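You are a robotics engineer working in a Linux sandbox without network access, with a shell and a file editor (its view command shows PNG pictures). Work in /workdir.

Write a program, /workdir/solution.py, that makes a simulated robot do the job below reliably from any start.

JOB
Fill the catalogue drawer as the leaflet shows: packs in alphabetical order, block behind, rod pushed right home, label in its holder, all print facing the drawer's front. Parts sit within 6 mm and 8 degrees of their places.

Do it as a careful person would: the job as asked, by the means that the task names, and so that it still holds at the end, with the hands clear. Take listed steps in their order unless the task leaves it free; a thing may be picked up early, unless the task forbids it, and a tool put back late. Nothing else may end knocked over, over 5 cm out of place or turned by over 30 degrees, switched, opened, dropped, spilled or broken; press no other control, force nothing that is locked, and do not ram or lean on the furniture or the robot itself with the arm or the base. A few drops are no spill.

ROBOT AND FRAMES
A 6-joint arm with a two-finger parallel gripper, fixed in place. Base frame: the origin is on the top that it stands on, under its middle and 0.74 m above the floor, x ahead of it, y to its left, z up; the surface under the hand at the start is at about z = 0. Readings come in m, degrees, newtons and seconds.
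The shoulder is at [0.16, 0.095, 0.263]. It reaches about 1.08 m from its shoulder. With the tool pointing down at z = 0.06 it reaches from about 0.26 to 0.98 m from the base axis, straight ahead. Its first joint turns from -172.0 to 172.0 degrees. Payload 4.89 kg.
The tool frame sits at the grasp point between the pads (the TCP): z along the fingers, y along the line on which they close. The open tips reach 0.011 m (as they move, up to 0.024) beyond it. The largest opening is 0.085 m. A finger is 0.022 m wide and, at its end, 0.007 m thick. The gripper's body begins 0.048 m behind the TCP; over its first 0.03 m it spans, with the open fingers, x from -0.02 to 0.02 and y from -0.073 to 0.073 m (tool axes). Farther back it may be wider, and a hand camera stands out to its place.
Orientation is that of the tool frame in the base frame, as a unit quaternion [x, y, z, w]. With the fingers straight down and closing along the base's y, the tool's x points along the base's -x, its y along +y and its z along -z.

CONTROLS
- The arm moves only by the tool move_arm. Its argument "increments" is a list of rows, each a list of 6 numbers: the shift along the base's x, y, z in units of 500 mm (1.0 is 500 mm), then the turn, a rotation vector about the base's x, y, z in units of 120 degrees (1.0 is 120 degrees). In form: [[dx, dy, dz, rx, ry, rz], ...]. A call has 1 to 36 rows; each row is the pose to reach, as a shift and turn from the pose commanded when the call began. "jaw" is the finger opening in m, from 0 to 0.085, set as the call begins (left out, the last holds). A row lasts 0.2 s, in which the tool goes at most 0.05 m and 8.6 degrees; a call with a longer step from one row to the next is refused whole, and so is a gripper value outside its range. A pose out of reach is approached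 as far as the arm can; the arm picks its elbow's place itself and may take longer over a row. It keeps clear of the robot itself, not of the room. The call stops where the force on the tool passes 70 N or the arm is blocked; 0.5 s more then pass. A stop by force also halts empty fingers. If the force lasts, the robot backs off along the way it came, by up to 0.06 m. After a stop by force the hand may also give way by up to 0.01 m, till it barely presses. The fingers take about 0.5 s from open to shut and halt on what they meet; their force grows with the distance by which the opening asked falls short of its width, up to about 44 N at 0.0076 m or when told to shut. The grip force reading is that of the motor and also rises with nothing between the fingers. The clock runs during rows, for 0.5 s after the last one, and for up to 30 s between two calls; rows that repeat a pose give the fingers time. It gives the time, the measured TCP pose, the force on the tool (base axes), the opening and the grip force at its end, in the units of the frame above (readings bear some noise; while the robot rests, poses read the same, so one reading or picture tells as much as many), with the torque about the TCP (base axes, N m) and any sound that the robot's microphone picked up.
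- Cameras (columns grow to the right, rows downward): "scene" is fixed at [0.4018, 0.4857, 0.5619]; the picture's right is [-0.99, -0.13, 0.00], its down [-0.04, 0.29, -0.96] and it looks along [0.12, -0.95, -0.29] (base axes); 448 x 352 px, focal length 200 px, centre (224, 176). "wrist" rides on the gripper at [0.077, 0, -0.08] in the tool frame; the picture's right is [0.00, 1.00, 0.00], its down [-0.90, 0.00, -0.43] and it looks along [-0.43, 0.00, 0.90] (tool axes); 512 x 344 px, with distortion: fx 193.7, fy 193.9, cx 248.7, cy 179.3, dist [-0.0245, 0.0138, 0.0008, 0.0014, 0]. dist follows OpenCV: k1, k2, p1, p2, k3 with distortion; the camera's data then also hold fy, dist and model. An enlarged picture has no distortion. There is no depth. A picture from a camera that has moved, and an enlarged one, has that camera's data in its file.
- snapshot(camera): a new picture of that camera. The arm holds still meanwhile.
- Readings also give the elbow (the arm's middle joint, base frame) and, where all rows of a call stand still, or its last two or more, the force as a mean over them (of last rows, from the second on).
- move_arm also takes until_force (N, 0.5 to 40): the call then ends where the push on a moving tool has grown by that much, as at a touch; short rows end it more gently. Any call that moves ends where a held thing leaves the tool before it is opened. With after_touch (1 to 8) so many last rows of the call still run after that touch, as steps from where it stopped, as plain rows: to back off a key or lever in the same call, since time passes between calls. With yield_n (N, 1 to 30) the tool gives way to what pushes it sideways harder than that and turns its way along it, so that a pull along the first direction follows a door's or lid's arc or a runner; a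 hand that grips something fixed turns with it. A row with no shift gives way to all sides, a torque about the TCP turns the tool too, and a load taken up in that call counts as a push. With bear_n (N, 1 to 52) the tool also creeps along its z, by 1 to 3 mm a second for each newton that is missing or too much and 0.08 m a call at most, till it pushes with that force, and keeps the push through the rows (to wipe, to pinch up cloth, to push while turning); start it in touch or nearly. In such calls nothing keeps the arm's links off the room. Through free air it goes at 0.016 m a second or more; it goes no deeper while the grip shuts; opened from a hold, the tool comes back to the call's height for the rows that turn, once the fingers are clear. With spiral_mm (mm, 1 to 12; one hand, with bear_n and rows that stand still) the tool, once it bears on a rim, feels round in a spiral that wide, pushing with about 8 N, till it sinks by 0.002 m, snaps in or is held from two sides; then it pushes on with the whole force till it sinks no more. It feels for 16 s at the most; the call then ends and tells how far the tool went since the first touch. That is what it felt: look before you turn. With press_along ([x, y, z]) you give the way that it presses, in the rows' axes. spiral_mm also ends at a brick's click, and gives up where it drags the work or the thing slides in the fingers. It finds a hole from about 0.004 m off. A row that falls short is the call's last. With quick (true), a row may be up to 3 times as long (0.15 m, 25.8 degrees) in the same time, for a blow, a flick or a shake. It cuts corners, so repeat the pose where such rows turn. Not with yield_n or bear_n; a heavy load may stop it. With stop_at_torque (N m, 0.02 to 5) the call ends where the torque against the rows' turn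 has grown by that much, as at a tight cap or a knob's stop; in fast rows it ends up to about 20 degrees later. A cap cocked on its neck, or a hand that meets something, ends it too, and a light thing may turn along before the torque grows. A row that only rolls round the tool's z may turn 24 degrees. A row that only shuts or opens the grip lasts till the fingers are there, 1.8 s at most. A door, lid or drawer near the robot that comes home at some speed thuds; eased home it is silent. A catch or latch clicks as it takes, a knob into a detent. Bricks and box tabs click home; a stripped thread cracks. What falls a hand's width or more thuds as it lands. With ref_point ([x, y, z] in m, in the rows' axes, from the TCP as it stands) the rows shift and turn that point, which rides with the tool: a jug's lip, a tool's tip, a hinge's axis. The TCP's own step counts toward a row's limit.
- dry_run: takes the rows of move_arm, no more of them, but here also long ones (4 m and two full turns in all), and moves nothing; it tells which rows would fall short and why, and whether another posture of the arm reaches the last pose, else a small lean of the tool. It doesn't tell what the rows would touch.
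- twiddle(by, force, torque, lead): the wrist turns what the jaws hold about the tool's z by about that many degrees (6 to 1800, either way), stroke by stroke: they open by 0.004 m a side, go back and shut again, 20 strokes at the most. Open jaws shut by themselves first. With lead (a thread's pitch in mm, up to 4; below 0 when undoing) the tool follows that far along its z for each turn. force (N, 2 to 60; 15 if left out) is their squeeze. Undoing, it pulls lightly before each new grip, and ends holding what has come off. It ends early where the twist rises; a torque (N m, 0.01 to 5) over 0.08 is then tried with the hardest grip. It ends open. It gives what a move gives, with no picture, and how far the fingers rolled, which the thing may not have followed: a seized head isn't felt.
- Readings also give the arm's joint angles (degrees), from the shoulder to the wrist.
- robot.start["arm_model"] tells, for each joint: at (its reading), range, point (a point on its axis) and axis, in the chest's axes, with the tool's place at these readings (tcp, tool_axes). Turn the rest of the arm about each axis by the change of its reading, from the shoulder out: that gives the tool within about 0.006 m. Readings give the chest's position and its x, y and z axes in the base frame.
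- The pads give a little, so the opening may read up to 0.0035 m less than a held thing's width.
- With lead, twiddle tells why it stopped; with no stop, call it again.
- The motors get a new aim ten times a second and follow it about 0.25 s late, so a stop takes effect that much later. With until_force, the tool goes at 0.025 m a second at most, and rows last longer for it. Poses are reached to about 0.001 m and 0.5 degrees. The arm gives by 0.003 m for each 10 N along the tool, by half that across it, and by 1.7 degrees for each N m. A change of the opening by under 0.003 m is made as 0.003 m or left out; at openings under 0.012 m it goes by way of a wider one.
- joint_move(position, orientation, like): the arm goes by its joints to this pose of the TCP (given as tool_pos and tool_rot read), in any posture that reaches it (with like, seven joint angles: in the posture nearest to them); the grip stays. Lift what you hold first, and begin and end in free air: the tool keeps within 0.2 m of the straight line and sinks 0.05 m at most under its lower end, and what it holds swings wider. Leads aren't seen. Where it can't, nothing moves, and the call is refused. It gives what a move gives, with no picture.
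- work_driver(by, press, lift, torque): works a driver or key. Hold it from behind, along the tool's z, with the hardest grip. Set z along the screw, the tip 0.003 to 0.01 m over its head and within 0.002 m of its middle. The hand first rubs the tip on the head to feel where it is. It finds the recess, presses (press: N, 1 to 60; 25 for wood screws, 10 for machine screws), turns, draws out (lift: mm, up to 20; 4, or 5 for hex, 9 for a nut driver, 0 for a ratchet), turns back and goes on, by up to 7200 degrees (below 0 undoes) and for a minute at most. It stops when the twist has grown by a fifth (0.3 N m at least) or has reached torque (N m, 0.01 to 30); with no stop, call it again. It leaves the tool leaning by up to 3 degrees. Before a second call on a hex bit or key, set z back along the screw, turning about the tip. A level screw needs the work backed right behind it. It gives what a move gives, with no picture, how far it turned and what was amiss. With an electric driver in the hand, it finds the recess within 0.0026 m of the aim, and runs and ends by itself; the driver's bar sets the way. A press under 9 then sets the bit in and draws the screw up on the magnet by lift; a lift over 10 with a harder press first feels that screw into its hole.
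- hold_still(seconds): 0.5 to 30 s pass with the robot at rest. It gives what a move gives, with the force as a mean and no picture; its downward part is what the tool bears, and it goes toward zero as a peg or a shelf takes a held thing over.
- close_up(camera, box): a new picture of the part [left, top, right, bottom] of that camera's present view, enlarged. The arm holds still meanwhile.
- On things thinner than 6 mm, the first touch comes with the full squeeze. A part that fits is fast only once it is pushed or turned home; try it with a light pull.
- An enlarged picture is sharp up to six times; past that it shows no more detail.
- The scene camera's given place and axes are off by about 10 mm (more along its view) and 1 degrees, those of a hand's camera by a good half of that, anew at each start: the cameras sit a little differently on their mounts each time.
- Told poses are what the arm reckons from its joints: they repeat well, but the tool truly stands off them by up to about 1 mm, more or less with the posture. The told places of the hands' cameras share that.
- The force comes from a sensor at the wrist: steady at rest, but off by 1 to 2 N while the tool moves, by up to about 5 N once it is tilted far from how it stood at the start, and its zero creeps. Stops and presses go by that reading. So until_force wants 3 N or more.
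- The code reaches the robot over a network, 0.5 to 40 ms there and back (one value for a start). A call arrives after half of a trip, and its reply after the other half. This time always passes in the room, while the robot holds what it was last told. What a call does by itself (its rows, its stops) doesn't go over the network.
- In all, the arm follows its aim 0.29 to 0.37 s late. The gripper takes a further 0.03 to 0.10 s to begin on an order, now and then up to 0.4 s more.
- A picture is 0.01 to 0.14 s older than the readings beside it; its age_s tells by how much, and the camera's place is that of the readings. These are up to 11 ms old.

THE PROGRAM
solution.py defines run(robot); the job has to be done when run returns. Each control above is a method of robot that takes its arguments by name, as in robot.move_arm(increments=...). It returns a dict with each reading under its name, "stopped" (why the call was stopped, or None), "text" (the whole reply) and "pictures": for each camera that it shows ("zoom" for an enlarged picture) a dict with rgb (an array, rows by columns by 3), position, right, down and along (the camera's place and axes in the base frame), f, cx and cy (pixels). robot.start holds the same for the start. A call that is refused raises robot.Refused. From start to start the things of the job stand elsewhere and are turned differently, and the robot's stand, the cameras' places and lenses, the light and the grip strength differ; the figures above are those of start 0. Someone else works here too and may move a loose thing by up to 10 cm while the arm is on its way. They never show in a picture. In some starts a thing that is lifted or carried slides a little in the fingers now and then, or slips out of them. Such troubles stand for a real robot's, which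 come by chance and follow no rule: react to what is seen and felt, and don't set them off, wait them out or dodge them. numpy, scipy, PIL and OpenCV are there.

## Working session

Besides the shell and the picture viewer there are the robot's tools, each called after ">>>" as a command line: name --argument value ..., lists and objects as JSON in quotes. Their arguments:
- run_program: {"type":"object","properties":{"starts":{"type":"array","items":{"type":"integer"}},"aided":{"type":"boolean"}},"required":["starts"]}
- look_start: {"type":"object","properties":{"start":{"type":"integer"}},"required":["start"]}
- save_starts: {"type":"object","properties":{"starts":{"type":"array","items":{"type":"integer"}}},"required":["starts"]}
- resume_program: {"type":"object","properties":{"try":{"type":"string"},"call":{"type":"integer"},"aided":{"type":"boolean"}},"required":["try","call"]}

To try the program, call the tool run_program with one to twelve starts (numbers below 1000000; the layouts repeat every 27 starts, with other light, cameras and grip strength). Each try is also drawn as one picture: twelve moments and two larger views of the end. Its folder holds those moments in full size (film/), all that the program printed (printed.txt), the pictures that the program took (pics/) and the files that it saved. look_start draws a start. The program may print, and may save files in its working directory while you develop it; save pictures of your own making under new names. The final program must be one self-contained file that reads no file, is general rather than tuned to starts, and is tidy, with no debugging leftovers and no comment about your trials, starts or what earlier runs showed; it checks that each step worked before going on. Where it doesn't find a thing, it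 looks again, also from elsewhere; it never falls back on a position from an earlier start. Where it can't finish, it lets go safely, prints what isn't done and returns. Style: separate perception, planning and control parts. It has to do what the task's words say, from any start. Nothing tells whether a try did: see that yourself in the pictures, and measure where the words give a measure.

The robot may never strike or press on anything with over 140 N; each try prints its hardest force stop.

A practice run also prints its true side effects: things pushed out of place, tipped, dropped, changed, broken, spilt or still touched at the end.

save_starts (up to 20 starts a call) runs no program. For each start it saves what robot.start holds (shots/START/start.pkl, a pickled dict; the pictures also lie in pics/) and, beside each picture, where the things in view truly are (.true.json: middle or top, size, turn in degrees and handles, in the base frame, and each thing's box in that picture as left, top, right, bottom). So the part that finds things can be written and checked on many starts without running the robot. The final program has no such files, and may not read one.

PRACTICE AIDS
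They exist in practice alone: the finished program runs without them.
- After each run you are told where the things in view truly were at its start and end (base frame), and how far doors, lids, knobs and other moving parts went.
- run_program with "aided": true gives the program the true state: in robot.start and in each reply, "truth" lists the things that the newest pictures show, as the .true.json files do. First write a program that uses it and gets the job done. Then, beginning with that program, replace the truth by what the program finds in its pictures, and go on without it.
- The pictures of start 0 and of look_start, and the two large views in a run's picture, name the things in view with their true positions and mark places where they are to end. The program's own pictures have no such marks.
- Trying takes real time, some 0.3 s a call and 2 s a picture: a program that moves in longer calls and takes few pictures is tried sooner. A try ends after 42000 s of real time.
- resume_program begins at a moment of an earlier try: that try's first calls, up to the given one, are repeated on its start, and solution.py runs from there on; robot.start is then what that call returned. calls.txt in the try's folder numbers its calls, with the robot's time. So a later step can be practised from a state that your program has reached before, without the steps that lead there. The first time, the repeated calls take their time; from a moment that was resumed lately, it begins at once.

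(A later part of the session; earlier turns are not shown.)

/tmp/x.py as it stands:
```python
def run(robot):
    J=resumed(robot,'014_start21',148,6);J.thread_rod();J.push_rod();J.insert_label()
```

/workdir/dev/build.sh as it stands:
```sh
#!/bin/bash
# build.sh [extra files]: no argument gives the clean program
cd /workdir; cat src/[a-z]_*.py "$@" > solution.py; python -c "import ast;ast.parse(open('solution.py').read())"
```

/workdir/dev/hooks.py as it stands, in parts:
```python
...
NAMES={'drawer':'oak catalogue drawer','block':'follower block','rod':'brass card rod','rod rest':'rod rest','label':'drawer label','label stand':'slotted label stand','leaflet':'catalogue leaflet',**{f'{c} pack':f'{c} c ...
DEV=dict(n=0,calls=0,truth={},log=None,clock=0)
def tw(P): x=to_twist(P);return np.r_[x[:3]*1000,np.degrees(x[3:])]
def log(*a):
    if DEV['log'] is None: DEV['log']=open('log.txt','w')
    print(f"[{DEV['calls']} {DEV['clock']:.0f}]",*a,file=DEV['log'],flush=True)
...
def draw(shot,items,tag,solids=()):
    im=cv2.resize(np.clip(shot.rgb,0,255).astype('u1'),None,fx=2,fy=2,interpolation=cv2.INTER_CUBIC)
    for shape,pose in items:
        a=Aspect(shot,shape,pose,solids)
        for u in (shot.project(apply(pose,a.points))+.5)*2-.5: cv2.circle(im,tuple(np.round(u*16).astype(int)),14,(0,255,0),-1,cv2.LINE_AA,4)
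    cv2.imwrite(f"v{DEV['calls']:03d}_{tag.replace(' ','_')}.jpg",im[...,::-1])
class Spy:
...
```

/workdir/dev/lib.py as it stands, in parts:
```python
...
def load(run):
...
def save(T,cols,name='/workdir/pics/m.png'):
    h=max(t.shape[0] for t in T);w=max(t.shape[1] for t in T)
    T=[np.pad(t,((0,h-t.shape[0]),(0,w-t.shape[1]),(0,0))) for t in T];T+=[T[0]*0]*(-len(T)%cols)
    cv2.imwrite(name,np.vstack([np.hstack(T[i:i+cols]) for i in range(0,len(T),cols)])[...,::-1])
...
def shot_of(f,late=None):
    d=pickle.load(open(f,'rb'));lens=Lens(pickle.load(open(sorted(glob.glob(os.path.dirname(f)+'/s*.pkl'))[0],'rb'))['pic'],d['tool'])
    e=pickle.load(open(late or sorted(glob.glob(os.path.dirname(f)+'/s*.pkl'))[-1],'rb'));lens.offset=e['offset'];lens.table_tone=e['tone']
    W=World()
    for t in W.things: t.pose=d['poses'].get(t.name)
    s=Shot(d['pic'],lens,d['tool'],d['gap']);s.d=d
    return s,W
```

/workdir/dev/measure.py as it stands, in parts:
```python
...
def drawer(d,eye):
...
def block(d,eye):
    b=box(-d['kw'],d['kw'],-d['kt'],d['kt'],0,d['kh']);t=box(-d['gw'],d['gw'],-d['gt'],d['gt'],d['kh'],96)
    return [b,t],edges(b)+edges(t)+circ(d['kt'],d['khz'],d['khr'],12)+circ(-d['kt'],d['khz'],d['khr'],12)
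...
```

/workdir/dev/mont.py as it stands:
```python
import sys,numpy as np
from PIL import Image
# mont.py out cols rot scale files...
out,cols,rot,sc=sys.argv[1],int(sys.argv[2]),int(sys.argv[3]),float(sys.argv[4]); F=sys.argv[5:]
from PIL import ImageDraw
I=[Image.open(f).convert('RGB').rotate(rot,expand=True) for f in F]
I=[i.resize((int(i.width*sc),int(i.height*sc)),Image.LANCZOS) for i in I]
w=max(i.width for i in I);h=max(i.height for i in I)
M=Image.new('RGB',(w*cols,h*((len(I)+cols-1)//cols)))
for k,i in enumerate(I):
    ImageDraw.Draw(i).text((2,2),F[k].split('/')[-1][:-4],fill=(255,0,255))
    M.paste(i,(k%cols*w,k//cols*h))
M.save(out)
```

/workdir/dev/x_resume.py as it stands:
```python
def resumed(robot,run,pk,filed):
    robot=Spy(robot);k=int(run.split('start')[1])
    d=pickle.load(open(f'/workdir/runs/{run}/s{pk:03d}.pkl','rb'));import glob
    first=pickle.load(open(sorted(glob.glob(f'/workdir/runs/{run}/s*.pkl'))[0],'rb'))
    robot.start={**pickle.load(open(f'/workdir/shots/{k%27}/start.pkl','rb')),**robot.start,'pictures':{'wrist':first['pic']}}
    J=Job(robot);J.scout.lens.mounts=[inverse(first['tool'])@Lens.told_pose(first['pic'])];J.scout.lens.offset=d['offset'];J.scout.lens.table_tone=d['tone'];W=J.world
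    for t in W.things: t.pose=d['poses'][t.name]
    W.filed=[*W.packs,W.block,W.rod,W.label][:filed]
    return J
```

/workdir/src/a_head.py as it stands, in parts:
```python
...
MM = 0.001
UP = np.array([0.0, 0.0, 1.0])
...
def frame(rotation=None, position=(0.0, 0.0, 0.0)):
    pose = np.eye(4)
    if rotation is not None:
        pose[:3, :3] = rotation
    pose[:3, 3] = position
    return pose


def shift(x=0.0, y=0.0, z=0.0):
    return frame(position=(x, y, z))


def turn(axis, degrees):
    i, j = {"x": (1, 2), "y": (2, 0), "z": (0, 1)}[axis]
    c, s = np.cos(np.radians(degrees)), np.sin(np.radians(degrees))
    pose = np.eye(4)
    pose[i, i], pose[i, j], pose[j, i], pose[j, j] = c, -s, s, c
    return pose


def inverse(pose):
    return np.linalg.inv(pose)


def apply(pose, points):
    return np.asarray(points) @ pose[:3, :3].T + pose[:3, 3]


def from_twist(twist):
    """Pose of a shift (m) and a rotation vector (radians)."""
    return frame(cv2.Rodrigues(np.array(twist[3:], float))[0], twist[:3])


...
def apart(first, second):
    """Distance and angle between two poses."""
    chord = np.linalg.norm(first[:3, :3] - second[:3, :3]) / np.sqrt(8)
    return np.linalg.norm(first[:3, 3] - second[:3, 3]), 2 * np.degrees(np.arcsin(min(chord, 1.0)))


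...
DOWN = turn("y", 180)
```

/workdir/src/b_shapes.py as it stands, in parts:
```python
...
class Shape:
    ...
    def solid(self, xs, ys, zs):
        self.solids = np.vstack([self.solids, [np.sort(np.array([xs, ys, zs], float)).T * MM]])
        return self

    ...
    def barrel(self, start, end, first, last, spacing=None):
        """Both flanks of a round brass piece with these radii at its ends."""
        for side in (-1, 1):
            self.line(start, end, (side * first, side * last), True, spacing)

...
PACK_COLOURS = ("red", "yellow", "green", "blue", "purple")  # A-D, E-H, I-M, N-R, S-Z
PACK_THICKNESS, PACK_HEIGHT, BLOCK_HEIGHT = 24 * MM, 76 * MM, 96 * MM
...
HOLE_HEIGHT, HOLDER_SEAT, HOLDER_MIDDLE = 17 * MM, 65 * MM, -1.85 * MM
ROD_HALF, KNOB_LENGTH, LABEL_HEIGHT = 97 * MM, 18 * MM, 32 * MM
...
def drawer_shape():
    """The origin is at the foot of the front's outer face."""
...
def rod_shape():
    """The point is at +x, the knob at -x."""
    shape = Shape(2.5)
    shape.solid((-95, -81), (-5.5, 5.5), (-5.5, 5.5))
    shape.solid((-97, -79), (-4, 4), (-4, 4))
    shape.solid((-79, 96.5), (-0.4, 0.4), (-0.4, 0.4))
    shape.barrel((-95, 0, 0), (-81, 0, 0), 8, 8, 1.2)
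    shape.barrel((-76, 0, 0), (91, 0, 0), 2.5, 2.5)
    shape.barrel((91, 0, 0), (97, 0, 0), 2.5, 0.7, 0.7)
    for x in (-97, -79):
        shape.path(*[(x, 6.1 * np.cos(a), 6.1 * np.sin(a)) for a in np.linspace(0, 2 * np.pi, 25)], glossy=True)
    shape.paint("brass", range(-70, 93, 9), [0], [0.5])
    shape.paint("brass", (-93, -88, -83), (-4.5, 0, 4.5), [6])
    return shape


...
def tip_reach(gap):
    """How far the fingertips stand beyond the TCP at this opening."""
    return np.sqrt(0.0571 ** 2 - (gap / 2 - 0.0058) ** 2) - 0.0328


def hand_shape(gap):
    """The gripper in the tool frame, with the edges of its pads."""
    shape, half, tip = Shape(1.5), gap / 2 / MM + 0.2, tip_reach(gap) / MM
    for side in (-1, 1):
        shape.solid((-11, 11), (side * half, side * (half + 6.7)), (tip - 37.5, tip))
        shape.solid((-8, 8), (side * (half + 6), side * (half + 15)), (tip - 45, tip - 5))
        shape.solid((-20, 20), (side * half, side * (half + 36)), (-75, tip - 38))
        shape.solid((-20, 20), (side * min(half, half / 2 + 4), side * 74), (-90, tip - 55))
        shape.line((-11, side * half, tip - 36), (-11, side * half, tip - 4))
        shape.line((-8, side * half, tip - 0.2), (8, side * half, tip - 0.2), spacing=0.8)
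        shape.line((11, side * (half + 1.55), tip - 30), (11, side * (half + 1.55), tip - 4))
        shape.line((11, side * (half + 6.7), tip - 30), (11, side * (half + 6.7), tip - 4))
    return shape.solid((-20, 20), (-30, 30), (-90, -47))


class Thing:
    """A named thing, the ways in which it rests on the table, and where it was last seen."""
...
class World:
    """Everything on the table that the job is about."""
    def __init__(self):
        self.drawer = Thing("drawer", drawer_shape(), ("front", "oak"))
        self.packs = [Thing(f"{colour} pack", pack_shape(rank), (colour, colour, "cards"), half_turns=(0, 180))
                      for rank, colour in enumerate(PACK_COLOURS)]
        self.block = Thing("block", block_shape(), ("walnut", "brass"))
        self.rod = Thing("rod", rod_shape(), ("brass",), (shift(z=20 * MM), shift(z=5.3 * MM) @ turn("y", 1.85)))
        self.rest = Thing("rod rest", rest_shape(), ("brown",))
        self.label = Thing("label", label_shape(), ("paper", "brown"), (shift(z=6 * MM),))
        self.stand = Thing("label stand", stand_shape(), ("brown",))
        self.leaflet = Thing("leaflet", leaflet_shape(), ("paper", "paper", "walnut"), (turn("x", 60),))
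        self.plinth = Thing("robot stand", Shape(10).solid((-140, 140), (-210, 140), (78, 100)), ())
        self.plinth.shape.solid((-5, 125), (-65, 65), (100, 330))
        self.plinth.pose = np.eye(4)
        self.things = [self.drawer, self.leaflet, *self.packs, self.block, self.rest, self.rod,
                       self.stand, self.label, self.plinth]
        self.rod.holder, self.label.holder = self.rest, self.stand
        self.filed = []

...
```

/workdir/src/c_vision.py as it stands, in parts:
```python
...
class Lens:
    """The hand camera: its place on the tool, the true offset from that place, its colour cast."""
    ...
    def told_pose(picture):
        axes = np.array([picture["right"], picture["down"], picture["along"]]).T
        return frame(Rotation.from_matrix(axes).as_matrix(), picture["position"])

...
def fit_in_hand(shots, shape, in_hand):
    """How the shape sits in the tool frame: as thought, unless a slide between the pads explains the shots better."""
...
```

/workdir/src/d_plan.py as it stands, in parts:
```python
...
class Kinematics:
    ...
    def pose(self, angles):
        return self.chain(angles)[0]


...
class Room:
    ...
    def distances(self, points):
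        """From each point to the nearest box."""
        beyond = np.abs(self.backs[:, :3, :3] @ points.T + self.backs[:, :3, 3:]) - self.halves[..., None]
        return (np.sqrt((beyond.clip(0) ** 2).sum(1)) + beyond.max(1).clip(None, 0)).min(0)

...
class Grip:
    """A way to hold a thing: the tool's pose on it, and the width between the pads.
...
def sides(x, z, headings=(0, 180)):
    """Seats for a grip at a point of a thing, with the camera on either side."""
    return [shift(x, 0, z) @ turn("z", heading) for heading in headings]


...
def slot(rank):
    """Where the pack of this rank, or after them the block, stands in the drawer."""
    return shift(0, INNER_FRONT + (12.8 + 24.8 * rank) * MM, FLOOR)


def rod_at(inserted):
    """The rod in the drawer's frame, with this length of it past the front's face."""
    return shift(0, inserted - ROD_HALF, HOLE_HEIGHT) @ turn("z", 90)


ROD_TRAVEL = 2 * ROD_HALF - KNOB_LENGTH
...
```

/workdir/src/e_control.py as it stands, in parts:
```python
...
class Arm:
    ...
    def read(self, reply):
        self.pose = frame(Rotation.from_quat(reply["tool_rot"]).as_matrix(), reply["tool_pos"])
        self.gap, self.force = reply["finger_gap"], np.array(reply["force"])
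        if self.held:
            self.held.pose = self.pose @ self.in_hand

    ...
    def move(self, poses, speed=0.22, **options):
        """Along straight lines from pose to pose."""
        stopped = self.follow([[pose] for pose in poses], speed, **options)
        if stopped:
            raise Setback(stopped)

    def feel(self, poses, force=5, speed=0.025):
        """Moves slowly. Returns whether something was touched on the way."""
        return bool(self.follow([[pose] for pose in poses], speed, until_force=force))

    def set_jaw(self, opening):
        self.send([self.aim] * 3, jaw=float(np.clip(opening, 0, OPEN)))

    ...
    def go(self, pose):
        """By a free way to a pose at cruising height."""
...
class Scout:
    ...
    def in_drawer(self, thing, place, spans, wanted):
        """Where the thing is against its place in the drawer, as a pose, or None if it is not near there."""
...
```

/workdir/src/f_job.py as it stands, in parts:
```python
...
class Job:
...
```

View /workdir/pics/m.png

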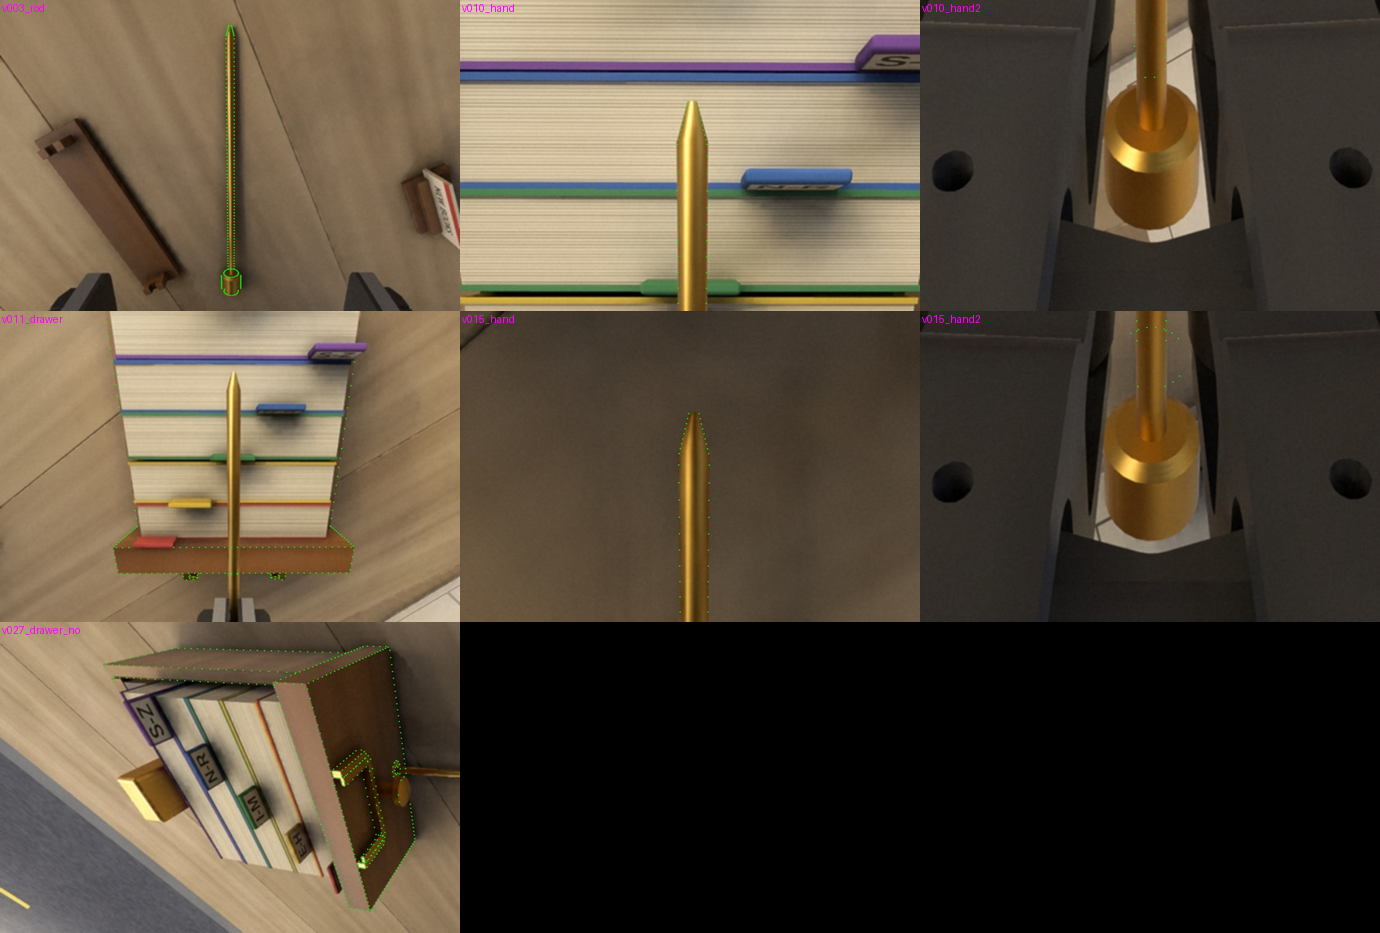

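```bash
cd /workdir && python - <<'E'
s=open('src/b_shapes.py').read()
s=s.replace("shape.solid((-20, 20), (side * half, side * (half + 36)), (-75, tip - 38))","shape.solid((-20, 20), (side * (half + 2), side * (half + 36)), (-75, tip - 38))")
s=s.replace("(side * min(half, half / 2 + 4), side * 74)","(side * min(half + 2, half / 2 + 4), side * 74)")
s=s.replace("return shape.solid((-20, 20), (-30, 30), (-90, -47))","return shape.solid((-20, 20), (-30, 30), (-90, -49))")
s=s.replace('Thing("drawer", drawer_shape(), ("front", "oak"))','Thing("drawer", drawer_shape(), ("front", "oak"), enough=0.3)')
s=s.replace("shape.barrel((-76, 0, 0), (91, 0, 0), 2.5, 2.5)","shape.barrel((-76, 0, 0), (91, 0, 0), 2.5, 2.5, 3.5)")
open('src/b_shapes.py','w').write(s)
E
cat > /tmp/a.py <<'E'
exec(open('/workdir/dev/lib.py').read())
T=[];g=np.random.default_rng(0)
for ns in ((9,10),(14,15)):
    S=[shot_of(f'runs/016_start21/s{n:03d}.pkl')[0] for n in ns];th=World().rod;H=S[0].d['in_hand']
    print(tw(inverse(S[0].tool)@S[0].eye))
    sc,H1=fit_in_hand(S,th.shape,H);out=[]
    for k in range(8):
        p=shift(z=.018)@from_twist(g.uniform(-1,1,6)*[.008,0,.002,0,.1,0])@shift(z=-.018)
        s2,H2=fit_in_hand(S,th.shape,p@H1);d=apart(H1,H2);out.append(f'{d[0]*1000:.1f}/{d[1]:.1f}({s2:.2f})')
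    print(sc,tw(inverse(H)@H1),*out)
    T+=[draw(s,[(th.shape,s.tool@H1)],k=2)[:,330:700] for s in S]
save(T,4)
E
python /tmp/a.py; dev/build.sh dev/hooks.py dev/x_resume.py /tmp/x.py
```

```text
[ 75.2    0.09 -88.87 -20.59 -19.34  88.42]
0.5165611992180466 [-2.71 -0.3  -3.49  0.    1.34 -0.07] 1.1/1.0(0.47) 1.1/0.9(0.47) 1.0/0.8(0.47) 1.0/0.9(0.48) 1.3/1.2(0.46) 0.9/0.8(0.52) 5.1/0.3(0.53) 10.4/1.0(0.47)
[ 75.52  -0.39 -89.07 -20.61 -19.45  88.42]
0.5189704575409 [ 1.32  0.53 -5.01  0.    4.4  -0.27] 1.0/0.9(0.56) 2.5/1.9(0.55) 3.8/1.3(0.60) 1.6/1.5(0.62) 1.2/1.1(0.63) 1.3/1.2(0.59) 1.3/0.7(0.54) 1.4/1.3(0.59)
```

View /workdir/pics/m.png

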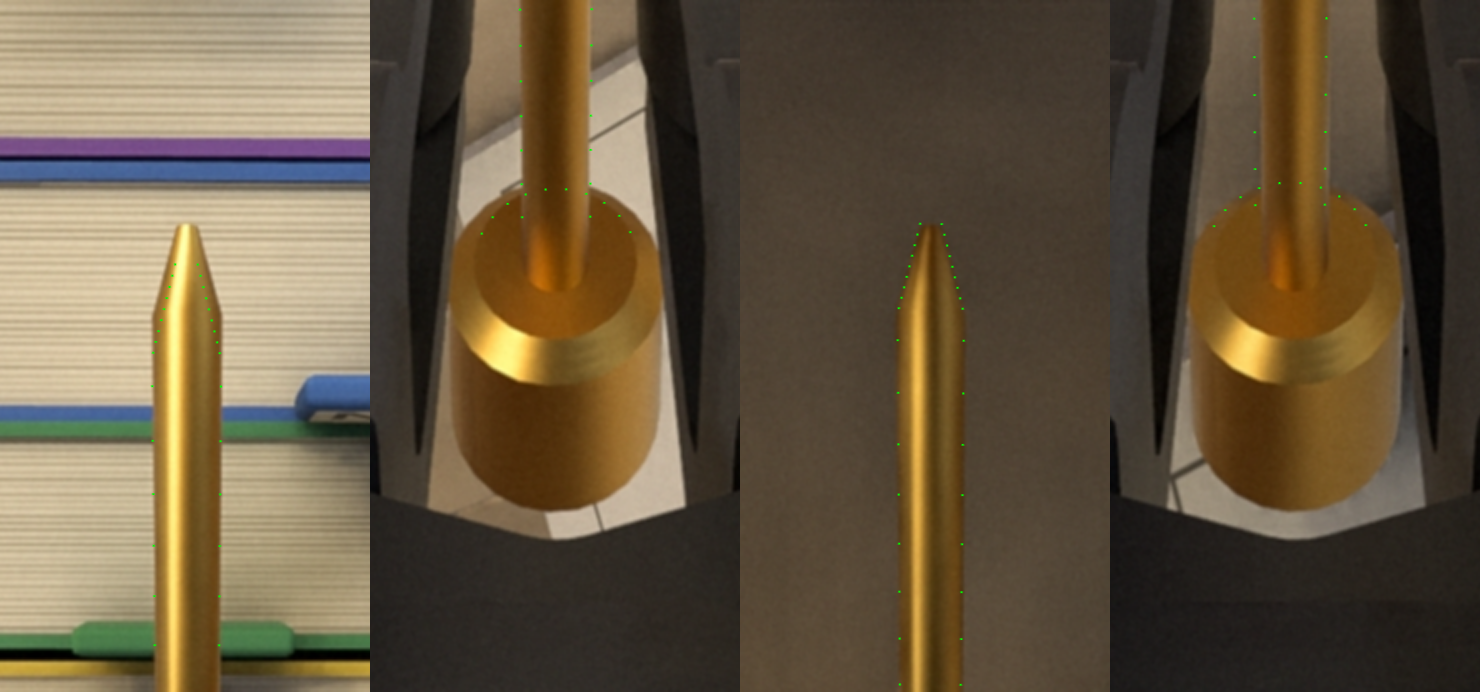

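>>> resume_program --try "014_start21" --call 143 --aided true

```text
start 21: the program crashed; ended at 455 s after 62 calls; force stops 0; side effects: file label is still touched; picture: runs/017_start21/film.png
truly, at the start (base frame, m): oak catalogue drawer middle [0.559, -0.244, 0.048], turned -32.0 degrees; red card pack middle [0.232, -0.483, 0.046], turned -168.0 degrees; yellow card pack middle [0.863, -0.209, 0.046], turned -154.0 degrees; green card pack middle [0.789, -0.383, 0.046], turned 176.0 degrees; blue card pack middle [0.737, -0.131, 0.046], turned -58.0 degrees; purple card pack middle [0.929, -0.386, 0.046], turned 154.0 degrees; follower block middle [0.801, -0.297, 0.048], turned 178.0 degrees; brass card rod middle [0.236, -0.271, 0.005], turned -115.0 degrees; drawer label middle [0.157, -0.4, 0.022], turned -177.0 degrees
truly, at the end (base frame, m): oak catalogue drawer middle [0.559, -0.244, 0.048], turned -32.0 degrees; red card pack middle [0.537, -0.28, 0.052], turned -32.0 degrees; yellow card pack middle [0.549, -0.259, 0.052], turned -32.0 degrees; green card pack middle [0.561, -0.238, 0.052], turned -32.0 degrees; blue card pack middle [0.574, -0.218, 0.052], turned -32.0 degrees; purple card pack middle [0.588, -0.198, 0.052], turned -32.0 degrees; follower block middle [0.599, -0.177, 0.054], turned -32.0 degrees; brass card rod middle [0.5, -0.338, 0.015], turned -31.0 degrees; drawer label middle [0.514, -0.31, 0.105], turned -32.0 degrees; catalogue leaflet middle [0.586, -0.585, 0.133], turned -172.0 degrees; rod rest middle [0.25, -0.18, 0.012], turned 180.0 degrees; slotted label stand middle [0.157, -0.4, 0.007], turned -177.0 degrees
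Traceback (most recent call last):
  File "solution.py", line 1699, in run
    J=resumed(robot,'014_start21',148,6);J.thread_rod();J.push_rod();J.insert_label()
                                                                     ~~~~~~~~~~~~~~^^
  File "solution.py", line 1614, in insert_label
    raise Setback("the label does not go in")
<run_path>.Setback: the label does not go in
```

```bash
cd /workdir && cut -c1-230 runs/017_start21/log.txt | sed 's/the force on the tool changed.*got//' | tail -n +6; ls runs/017_start21/v*; python dev/mont.py pics/m.png 3 0 0.45 $(ls runs/017_start21/v*.jpg | tail -n +8)
```

```text
[17 357] settled [-0.43 -0.03  0.24  0.18  0.12  0.1 ]
[19 366] threaded [-1.39 -0.25 -0.58  0.18  0.12  0.1 ] [-2.5 -1.8 -0.1]
[25 377] accept drawer [0.35] [ 559.25 -244.29   48.4 ] -32.0 T[ 559. -244.   48.] y-32.0 t0
[26 377] in_drawer rod 0.55 [-2.79  1.78 -7.17  0.02 -5.23 -0.71] T[ 490. -355.   13.] y-32.0 t3 T[ 559. -244.   48.] y-32.0 t0
[28 381] REJECT drawer [0.] [ 542.35 -250.24   48.4 ] -28.4 T[ 559. -244.   48.] y-32.0 t0
[31 393] STOP stopped in row 11:  [0.2, -0.5, -0.3] [0.4388, -0.438, 0.0333] 0.0
[31 393] push True [ 0.2 -0.5 -0.3]
[32 394] home False [ 0.1 -0.5 -0.3]
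[33 396] home False [ 0.2 -0.5 -0.1]
[34 397] home False [-1.8 -2.9 -0.1]
[35 398] home False [-1.8 -3.3 -0.2]
[36 400] home False [-1.8 -3.8  0.1]
[41 410] accept drawer [0.33] [ 559.09 -244.52   48.34] -31.9 T[ 559. -244.   48.] y-32.0 t0
[42 410] in_drawer rod 0.09 [-0.16 -0.38 -0.   -0.    0.    0.  ] T[ 501. -338.   15.] y-31.0 t3 T[ 559. -244.   48.] y-32.0 t0
[45 418] accept label [0.75] [ 157.08 -399.51   22.15] -177.4 T[ 157. -400.   22.] y-177.0 t0
[47 421] accept label [0.54] [ 156.95 -399.47   22.17] -177.3 T[ 157. -400.   22.] y-177.0 t0
[50 430] gripped label 0.002 [ 0.4 -0.1 -0.1]
[54 442] hand label 0.36 [-0.05  0.36  0.64  0.15  9.3  -0.57] gap 0.002 F [ 0.  -0.4 -0.1] [ 519.33 -313.28  139.55] T[ 518. -313.  139.] y-32.0 t0
[55 442] accept drawer [0.41] [ 559.34 -244.16   48.35] -31.9 T[ 559. -244.   48.] y-32.0 t0
[57 446] hand label 0.32 [-0.83 -0.12  4.35 -0.18 12.3  -0.03] gap 0.002 F [ 0.2 -0.1 -0.5] [ 519.68 -313.78  120.69] T[ 516. -312.  116.] y-32.0 t9
[58 446] accept drawer [0.44] [ 558.95 -243.66   48.38] -32.2 T[ 559. -244.   48.] y-32.0 t0
[61 453] settled [ 0.18 -0.18  0.59  0.02 -0.33 -0.08]
[62 455] STOP stopped in row 10:  [0.7, -2.2, -1.6] [0.5042, -0.3039, 0.1328] 0.002
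[62 455] SETBACK the label does not go in
runs/017_start21/v003_rod.jpg
runs/017_start21/v010_hand.jpg
runs/017_start21/v010_hand2.jpg
runs/017_start21/v011_drawer.jpg
runs/017_start21/v015_hand.jpg
runs/017_start21/v015_hand2.jpg
runs/017_start21/v025_drawer.jpg
runs/017_start21/v026_in.jpg
runs/017_start21/v028_drawer_no.jpg
runs/017_start21/v041_drawer.jpg
runs/017_start21/v042_in.jpg
runs/017_start21/v045_label.jpg
runs/017_start21/v047_label.jpg
runs/017_start21/v054_hand.jpg
runs/017_start21/v055_drawer.jpg
runs/017_start21/v057_hand.jpg
runs/017_start21/v058_drawer.jpg
```

View /workdir/pics/m.png

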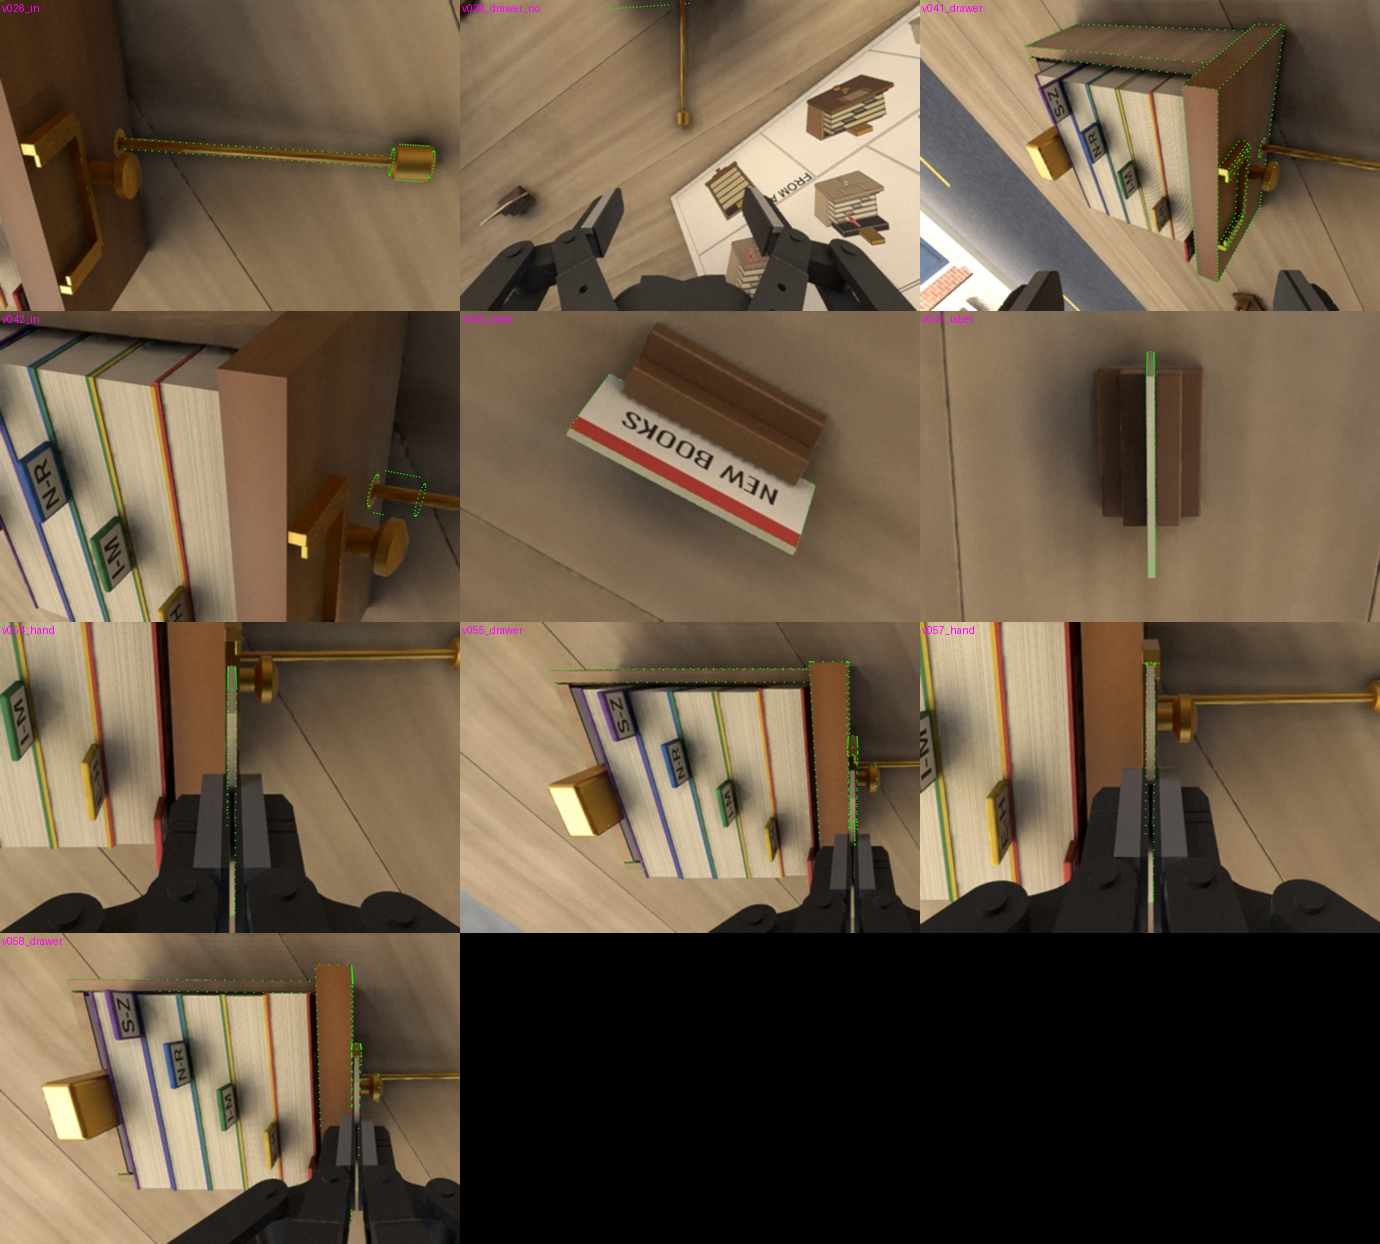

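```bash
cd /workdir && sed -i 's/(-30, 30), (-90, -49))/(-30, 30), (-90, -57))/' src/b_shapes.py && cat > /tmp/b.py <<'E'
exec(open('/workdir/dev/lib.py').read())
T=[];H=None
for n in (54,57):
    s,W=shot_of(f'runs/017_start21/s{n:03d}.pkl');th=W.label;H=s.d['in_hand'] if H is None else H
    print(s.f)
    T+=[draw(s,[],k=3)[:,660:880],draw(s,[(th.shape,s.tool@H)],k=3)[:,660:880],cv2.resize(np.repeat(np.uint8(s.distances.min(0)==0)[...,None]*255,3,2),None,fx=3,fy=3)[:,660:880]]
save(T,6)
E
python /tmp/a.py; python /tmp/b.py; sed -n '160,175p' runs/017_start21/calls.txt | cut -c1-100
```

```text
[ 75.2    0.09 -88.87 -20.59 -19.34  88.42]
0.5499080374638411 [-3.35 -0.27 -3.35  0.    0.87 -0.07] 3.0/2.8(0.49) 0.0/0.0(0.53) 0.1/0.1(0.53) 0.3/0.0(0.56) 0.7/0.0(0.57) 0.1/0.0(0.58) 0.8/0.3(0.55) 3.0/2.8(0.54)
[ 75.52  -0.39 -89.07 -20.61 -19.45  88.42]
0.4764151684273836 [-3.21  0.36 -3.54  0.02  1.32 -0.13] 3.3/2.3(0.48) 2.9/2.4(0.48) 1.1/1.1(0.49) 3.4/2.2(0.52) 3.3/2.3(0.48) 0.6/0.5(0.48) 3.3/2.3(0.47) 3.3/2.3(0.48)
578.6
550.4
160 356.6 s move_arm
161 361.0 s move_arm
162 365.5 s move_arm
163 366.9 s move_arm
164 369.1 s move_arm
165 371.6 s move_arm
166 373.2 s move_arm
167 376.9 s move_arm
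168 377.0 s close_up
169 377.1 s close_up
170 381.1 s move_arm
171 381.1 s close_up
172 383.0 s move_arm
173 390.1 s move_arm
174 392.8 s move_arm
175 394.2 s move_arm
```

View /workdir/pics/m.png

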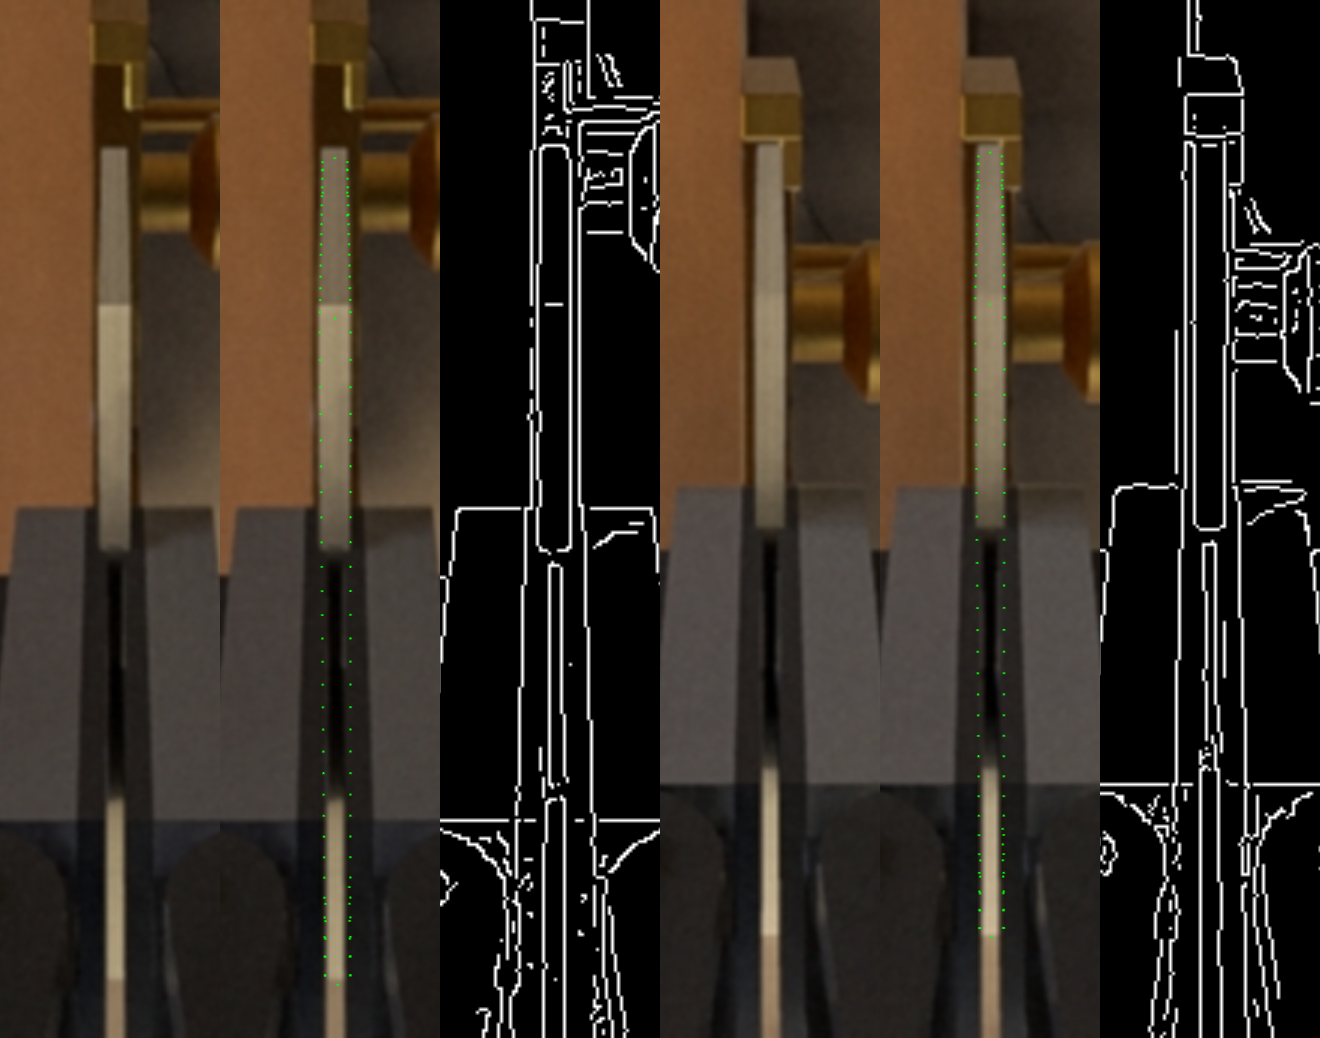

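```bash
cd /workdir && cat > /tmp/x.py <<'E'
def run(robot):
    J=resumed(robot,'017_start21',28,6);W=J.world;arm=J.arm;D=W.drawer.pose;rod=W.rod
    pitch=3.6
    hang=shift(0,.009,HOLE_HEIGHT)@turn('x',pitch)@shift(0,-.009,-HOLE_HEIGHT)@rod_at(.046)
    rod.pose=D@hang
    g=Grip(*sides(-.090,0,[180]),.016,.003,-18)
    log('tool z in drawer',(hang@g.hold)[:3,2])
    if (hang@g.hold)[1,2]<0: g=Grip(*sides(-.090,0,[180]),.016,.003,18)
    T=rod.pose@g.hold
    arm.go(shift(z=.13)@T);arm.move([shift(z=.03)@T],jaw=.03);arm.feel([T]);arm.set_jaw(0);log('grip',arm.gap,arm.force@D[:3,:3])
    arm.move([D@rod_at(.044)@g.hold],.01)
    for d in np.arange(.046,.162,.003):
        t=arm.feel([D@rod_at(d)@g.hold],5,.01)
        log(round(d*1000),t,arm.force@D[:3,:3],tw(inverse(D@rod_at(d))@arm.pose@inverse(g.hold)))
        if t: break
    arm.set_jaw(.024);arm.move([frame(position=-.02*D[:3,1])@arm.aim],.03);arm.set_jaw(0)
    edge = shift(y=-11 * MM) @ turn("z", -90) @ DOWN @ shift(z=-tip_reach(0))
    if not t:
      for d in np.arange(d-.004,.181,.0015):
        t=arm.feel([D@shift(0,d-2*ROD_HALF,.0165)@turn('x',25)@edge],5,.01);log('push',round(d*1000,1),t,arm.force@D[:3,:3])
        if t or (arm.force@D[:3,1])<-9: break
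    arm.move([frame(position=-.02*D[:3,1])@arm.aim],.03)
    J.scout.in_drawer(rod, rod_at(ROD_TRAVEL), [0.01, 0.002, 0, 0, 0, 0], (0.9, -0.3, 1))
E
dev/build.sh dev/hooks.py dev/x_resume.py /tmp/x.py
```

```text
(no output)
```

>>> resume_program --try "017_start21" --call 167 --aided true

```text
start 21: the program crashed; ended at 481 s after 69 calls; force stops 0; side effects: none; picture: runs/018_start21/film.png
truly, at the start (base frame, m): oak catalogue drawer middle [0.559, -0.244, 0.048], turned -32.0 degrees; red card pack middle [0.232, -0.483, 0.046], turned -168.0 degrees; yellow card pack middle [0.863, -0.209, 0.046], turned -154.0 degrees; green card pack middle [0.789, -0.383, 0.046], turned 176.0 degrees; blue card pack middle [0.737, -0.131, 0.046], turned -58.0 degrees; purple card pack middle [0.929, -0.386, 0.046], turned 154.0 degrees; follower block middle [0.801, -0.297, 0.048], turned 178.0 degrees; brass card rod middle [0.236, -0.271, 0.005], turned -115.0 degrees; drawer label middle [0.157, -0.4, 0.022], turned -177.0 degrees
truly, at the end (base frame, m): oak catalogue drawer middle [0.559, -0.243, 0.048], turned -32.0 degrees; red card pack middle [0.539, -0.279, 0.052], turned -31.0 degrees; yellow card pack middle [0.55, -0.258, 0.052], turned -31.0 degrees; green card pack middle [0.563, -0.237, 0.052], turned -31.0 degrees; blue card pack middle [0.576, -0.216, 0.052], turned -31.0 degrees; purple card pack middle [0.589, -0.197, 0.052], turned -32.0 degrees; follower block middle [0.601, -0.175, 0.054], turned -32.0 degrees; brass card rod middle [0.56, -0.243, 0.017], turned -31.0 degrees; drawer label middle [0.157, -0.4, 0.022], turned -177.0 degrees; catalogue leaflet middle [0.586, -0.585, 0.133], turned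 -172.0 degrees; rod rest middle [0.25, -0.18, 0.012], turned 180.0 degrees
Traceback (most recent call last):
  File "solution.py", line 1720, in run
    J.scout.in_drawer(rod, rod_at(ROD_TRAVEL), [0.01, 0.002, 0, 0, 0, 0], (0.9, -0.3, 1))
    ~~~~~~~~~~~~~~~~~^^^^^^^^^^^^^^^^^^^^^^^^^^^^^^^^^^^^^^^^^^^^^^^^^^^^^^^^^^^^^^^^^^^^
  File "solution.py", line 1442, in in_drawer
    whole = self.face(drawer, drawer.pose, wanted=drawer.pose[:3, :3] @ wanted, focus=apply(place, thing.shape.middle))
  File "solution.py", line 1338, in face
    return self.shoot(apply(pose, thing.shape.corners))
           ~~~~~~~~~~^^^^^^^^^^^^^^^^^^^^^^^^^^^^^^^^^^
  File "solution.py", line 1671, in f
    r=old(s,*a,**k)
  File "solution.py", line 1326, in shoot
    picture = self.robot.close_up(camera="wrist", box=box)["pictures"]["zoom"]
              ~~~~~~~~~~~~~~~~~~~^^^^^^^^^^^^^^^^^^^^^^^^^
  File "solution.py", line 1660, in f
    r=getattr(s.r,n)(**k);DEV['calls']+=1;DEV['clock']=r.get('clock',DEV['clock']);DEV['reply']=r
Refused: 346 is not a number from 0 to 344
```

```bash
cd /workdir && cut -c1-150 runs/018_start21/log.txt | sed 's/the force on the tool changed.*got//'
```

```text
[0 0] tool z in drawer [-0.   -0.25 -0.97]
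[4 386] grip 0.0156 [ 1.24 -1.23 -0.3 ]
[6 390] 46 False [ 0.35 -1.31 -0.5 ] [-0.95  0.13  0.2   0.36 -0.02 -0.08]
[7 391] 49 False [ 0.54 -3.32 -1.  ] [-1.4  -0.01  0.31  0.33  0.15 -0.14]
[8 392] 52 False [-0.22 -3.43 -1.  ] [-2.12 -0.05  0.06  0.36  0.24  0.02]
[9 394] 55 False [ 0.2  -3.53 -1.  ] [-1.8  -0.45  0.35  0.36  0.24  0.02]
[10 395] 58 False [-0.02 -3.55 -0.5 ] [-1.47 -0.39  0.31  0.4   0.08  0.03]
[11 397] 61 False [ 0.94 -3.77 -1.2 ] [-1.33  0.1   0.31  0.33  0.15 -0.14]
[12 398] 64 False [-0.   -3.77 -1.2 ] [-1.55 -0.23  0.41  0.4   0.08  0.03]
[13 400] 67 False [ 0.05 -3.86 -1.  ] [-1.88 -0.14  0.12  0.42  0.08 -0.07]
[14 401] 70 False [ 0.22 -3.75 -0.6 ] [-1.   -0.31  0.12  0.42  0.08 -0.07]
[15 402] 73 False [ 0.49 -3.82 -0.8 ] [-1.21  0.13  0.02  0.42  0.08 -0.07]
[16 404] 76 False [-0.16 -3.52 -0.6 ] [-1.49 -0.23 -0.18  0.38  0.08  0.18]
[17 405] 79 False [-0.06 -3.69 -0.9 ] [-1.6  -0.21  0.01  0.4   0.08  0.03]
[18 407] 82 False [-0.09 -3.83 -0.4 ] [-1.51 -0.05  0.    0.4   0.08  0.03]
[19 408] 85 False [-0.39 -3.54 -1.  ] [-2.1  -0.07  0.12  0.38  0.08  0.18]
[20 410] 88 False [-0.14 -3.74 -0.5 ] [-1.99 -0.19 -0.13  0.35 -0.01  0.02]
[21 411] 91 False [-0.02 -3.55 -0.4 ] [-1.93 -0.3  -0.21  0.5   0.03  0.04]
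[22 413] 94 False [ 0.65 -3.13 -0.7 ] [-1.04 -0.22 -0.27  0.46  0.18  0.04]
[23 414] 97 False [-1.28 -3.62 -0.9 ] [-1.39 -0.33 -0.4   0.48  0.02  0.2 ]
[24 415] 100 False [-0.59 -3.78 -0.6 ] [-2.27 -0.48 -0.3   0.4   0.08  0.03]
[25 417] 103 False [-0.86 -3.72 -0.7 ] [-2.24 -0.35 -0.09  0.38  0.08  0.18]
[26 418] 106 False [-0.47 -3.59 -0.9 ] [-2.6  -0.24 -0.09  0.38  0.08  0.18]
[27 420] 109 False [-0.98 -3.91 -0.8 ] [-2.44 -0.64 -0.17  0.42  0.19  0.29]
[28 421] 112 False [-1.85 -4.22 -0.9 ] [-2.47 -0.67 -0.45  0.4   0.35  0.13]
[29 423] 115 False [-1.58 -4.64 -1.2 ] [-2.81 -0.78 -0.35  0.4   0.35  0.13]
[30 424] 118 False [-0.42 -2.73 -1.  ] [-2.16 -0.97  0.19  0.4   0.08  0.03]
[31 426] 121 False [ 0.29 -3.12 -0.4 ] [-1.41 -0.5   0.37  0.36 -0.02 -0.08]
[32 427] 124 False [-1.54 -4.14 -0.5 ] [-2.25 -0.65  0.02  0.46  0.18  0.04]
[33 428] 127 False [-0.88 -3.5  -0.6 ] [-2.   -0.63  0.08  0.5   0.03  0.04]
[34 430] 130 False [-0.67 -3.84 -0.5 ] [-2.09 -0.58  0.08  0.5   0.03  0.04]
[35 431] 133 False [-0.9  -4.22 -0.7 ] [-2.45 -0.46 -0.12  0.5   0.03  0.04]
[36 433] 136 False [-1.05 -4.55 -0.4 ] [-2.37 -0.42 -0.18  0.46  0.18  0.04]
[37 434] 139 False [-1.28 -4.57 -0.4 ] [-2.48 -0.51  0.02  0.46  0.18  0.04]
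[38 436] 142 False [-1.55 -4.5  -1.  ] [-2.57 -0.45  0.02  0.46  0.18  0.04]
[39 437] 145 False [-1.7  -4.83 -0.7 ] [-2.55 -0.57  0.22  0.46  0.18  0.04]
[40 438] 148 False [-1.39 -4.76 -0.7 ] [-2.7  -0.8  -0.09  0.46  0.18  0.04]
[41 440] 151 False [-1.44 -1.84 -0.7 ] [-1.67 -0.72  0.07  0.13  0.09  0.14]
[42 441] 154 False [-1.51 -4.01 -0.4 ] [-2.63 -0.81  0.06  0.11  0.1   0.24]
[43 443] 157 False [-1.69 -4.47 -0.6 ] [-2.21 -0.81 -0.04  0.11  0.1   0.24]
[44 444] 160 False [-0.95 -3.77 -0.7 ] [-1.9  -0.91 -0.14  0.01  0.15  0.22]
[48 450] push 156.0 False [ 1.22 -1.01 -0.5 ]
[49 452] push 157.5 False [ 0.91 -1.08 -0.4 ]
[50 453] push 159.0 False [ 0.99 -1.03 -0.8 ]
[51 454] push 160.5 False [ 1.04 -3.36 -0.7 ]
[52 455] push 162.0 False [ 1.22 -3.84 -0.5 ]
[53 457] push 163.5 False [ 0.78 -3.52 -0.4 ]
[54 458] push 165.0 False [ 1.18 -3.98 -0.3 ]
[55 459] push 166.5 False [ 0.39 -3.65 -0.4 ]
[56 460] push 168.0 False [ 1.1  -4.03 -0.4 ]
[57 462] push 169.5 False [ 1.09 -3.45 -0.6 ]
[58 463] push 171.0 False [ 0.79 -4.1  -0.7 ]
[59 464] push 172.5 False [ 0.73 -3.43 -0.4 ]
[60 465] push 174.0 False [ 1.26 -4.28 -0.6 ]
[61 466] push 175.5 False [ 0.37 -3.42 -0.8 ]
[62 468] push 177.0 False [ 1.13 -3.89 -0.8 ]
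[63 469] push 178.5 False [ 0.55 -3.9  -0.7 ]
[64 470] push 180.0 False [ 1.66 -6.63 -0.9 ]
```

```bash
cd /workdir && cat > dev/x_resume.py <<'E'
def resumed(robot,run,pk,filed):
    import glob
    robot=Spy(robot);k=int(run.split('start')[1])
    d=pickle.load(open(f'/workdir/runs/{run}/s{pk:03d}.pkl','rb'))
    first=next(x for x in (pickle.load(open(f,'rb')) for f in sorted(glob.glob(f'/workdir/runs/*_start{k}/s00[23].pkl'))) if x['pic'].get('dist') is not None)
    robot.start={**pickle.load(open(f'/workdir/shots/{k%27}/start.pkl','rb')),**robot.start,'pictures':{'wrist':first['pic']}}
    J=Job(robot);J.scout.lens.mounts=[inverse(first['tool'])@Lens.told_pose(first['pic'])];J.scout.lens.offset=d['offset'];J.scout.lens.table_tone=d['tone'];W=J.world
    for t in W.things: t.pose=d['poses'][t.name]
    W.filed=[*W.packs,W.block,W.rod,W.label][:filed]
    return J
def rel():
    T=DEV['truth'];d=T[NAMES['drawer']];D=shift(*d['centre'][:2])@turn('z',d['yaw'])@shift(y=-.0777)
    return ' '.join(f"{n[:3]}{np.round(apply(inverse(D),T[NAMES[n]]['centre'])*1000,1)}" for n in [c+' pack' for c in PACK_COLOURS]+['block','rod','label'] if NAMES[n] in T)
E
cat > /tmp/x.py <<'E'
def run(robot):
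    J=resumed(robot,'017_start21',28,7);W=J.world;arm=J.arm;W.rod.pose=W.drawer.pose@rod_at(ROD_TRAVEL)
    def look():
        J.scout.in_drawer(W.rod, rod_at(ROD_TRAVEL), [0.01, 0.002, 0, 0, 0, 0], (0.9, -0.3, 1))
        for i,t in ((0,W.packs[0]),(5,W.block)): J.scout.in_drawer(t, slot(i), [0.004, 0.008, 0.003, 0, 0, 0.06], UP)
        log(rel())
    look();D=W.drawer.pose
    g=Grip(*sides(0,BLOCK_HEIGHT,[0]),.018,.017);T=W.block.pose@g.hold
    arm.go(shift(z=.05)@T);arm.move([shift(z=.03)@T],jaw=.03);arm.feel([T]);arm.set_jaw(0);log('grip',arm.gap,arm.force@D[:3,:3])
    for d in np.arange(.001,.0055,.001):
        t=arm.feel([frame(position=-d*D[:3,1])@T],8,.01)
        log(round(d*1000),t,arm.force@D[:3,:3],tw(inverse(T)@arm.pose))
    arm.set_jaw(.03);arm.move([shift(z=.04)@arm.aim],.03)
    look()
E
dev/build.sh dev/hooks.py dev/x_resume.py /tmp/x.py; tail -3 runs/018_start21/calls.txt
```

```text
233 474.9 s move_arm
234 477.1 s move_arm
235 480.7 s move_arm
```

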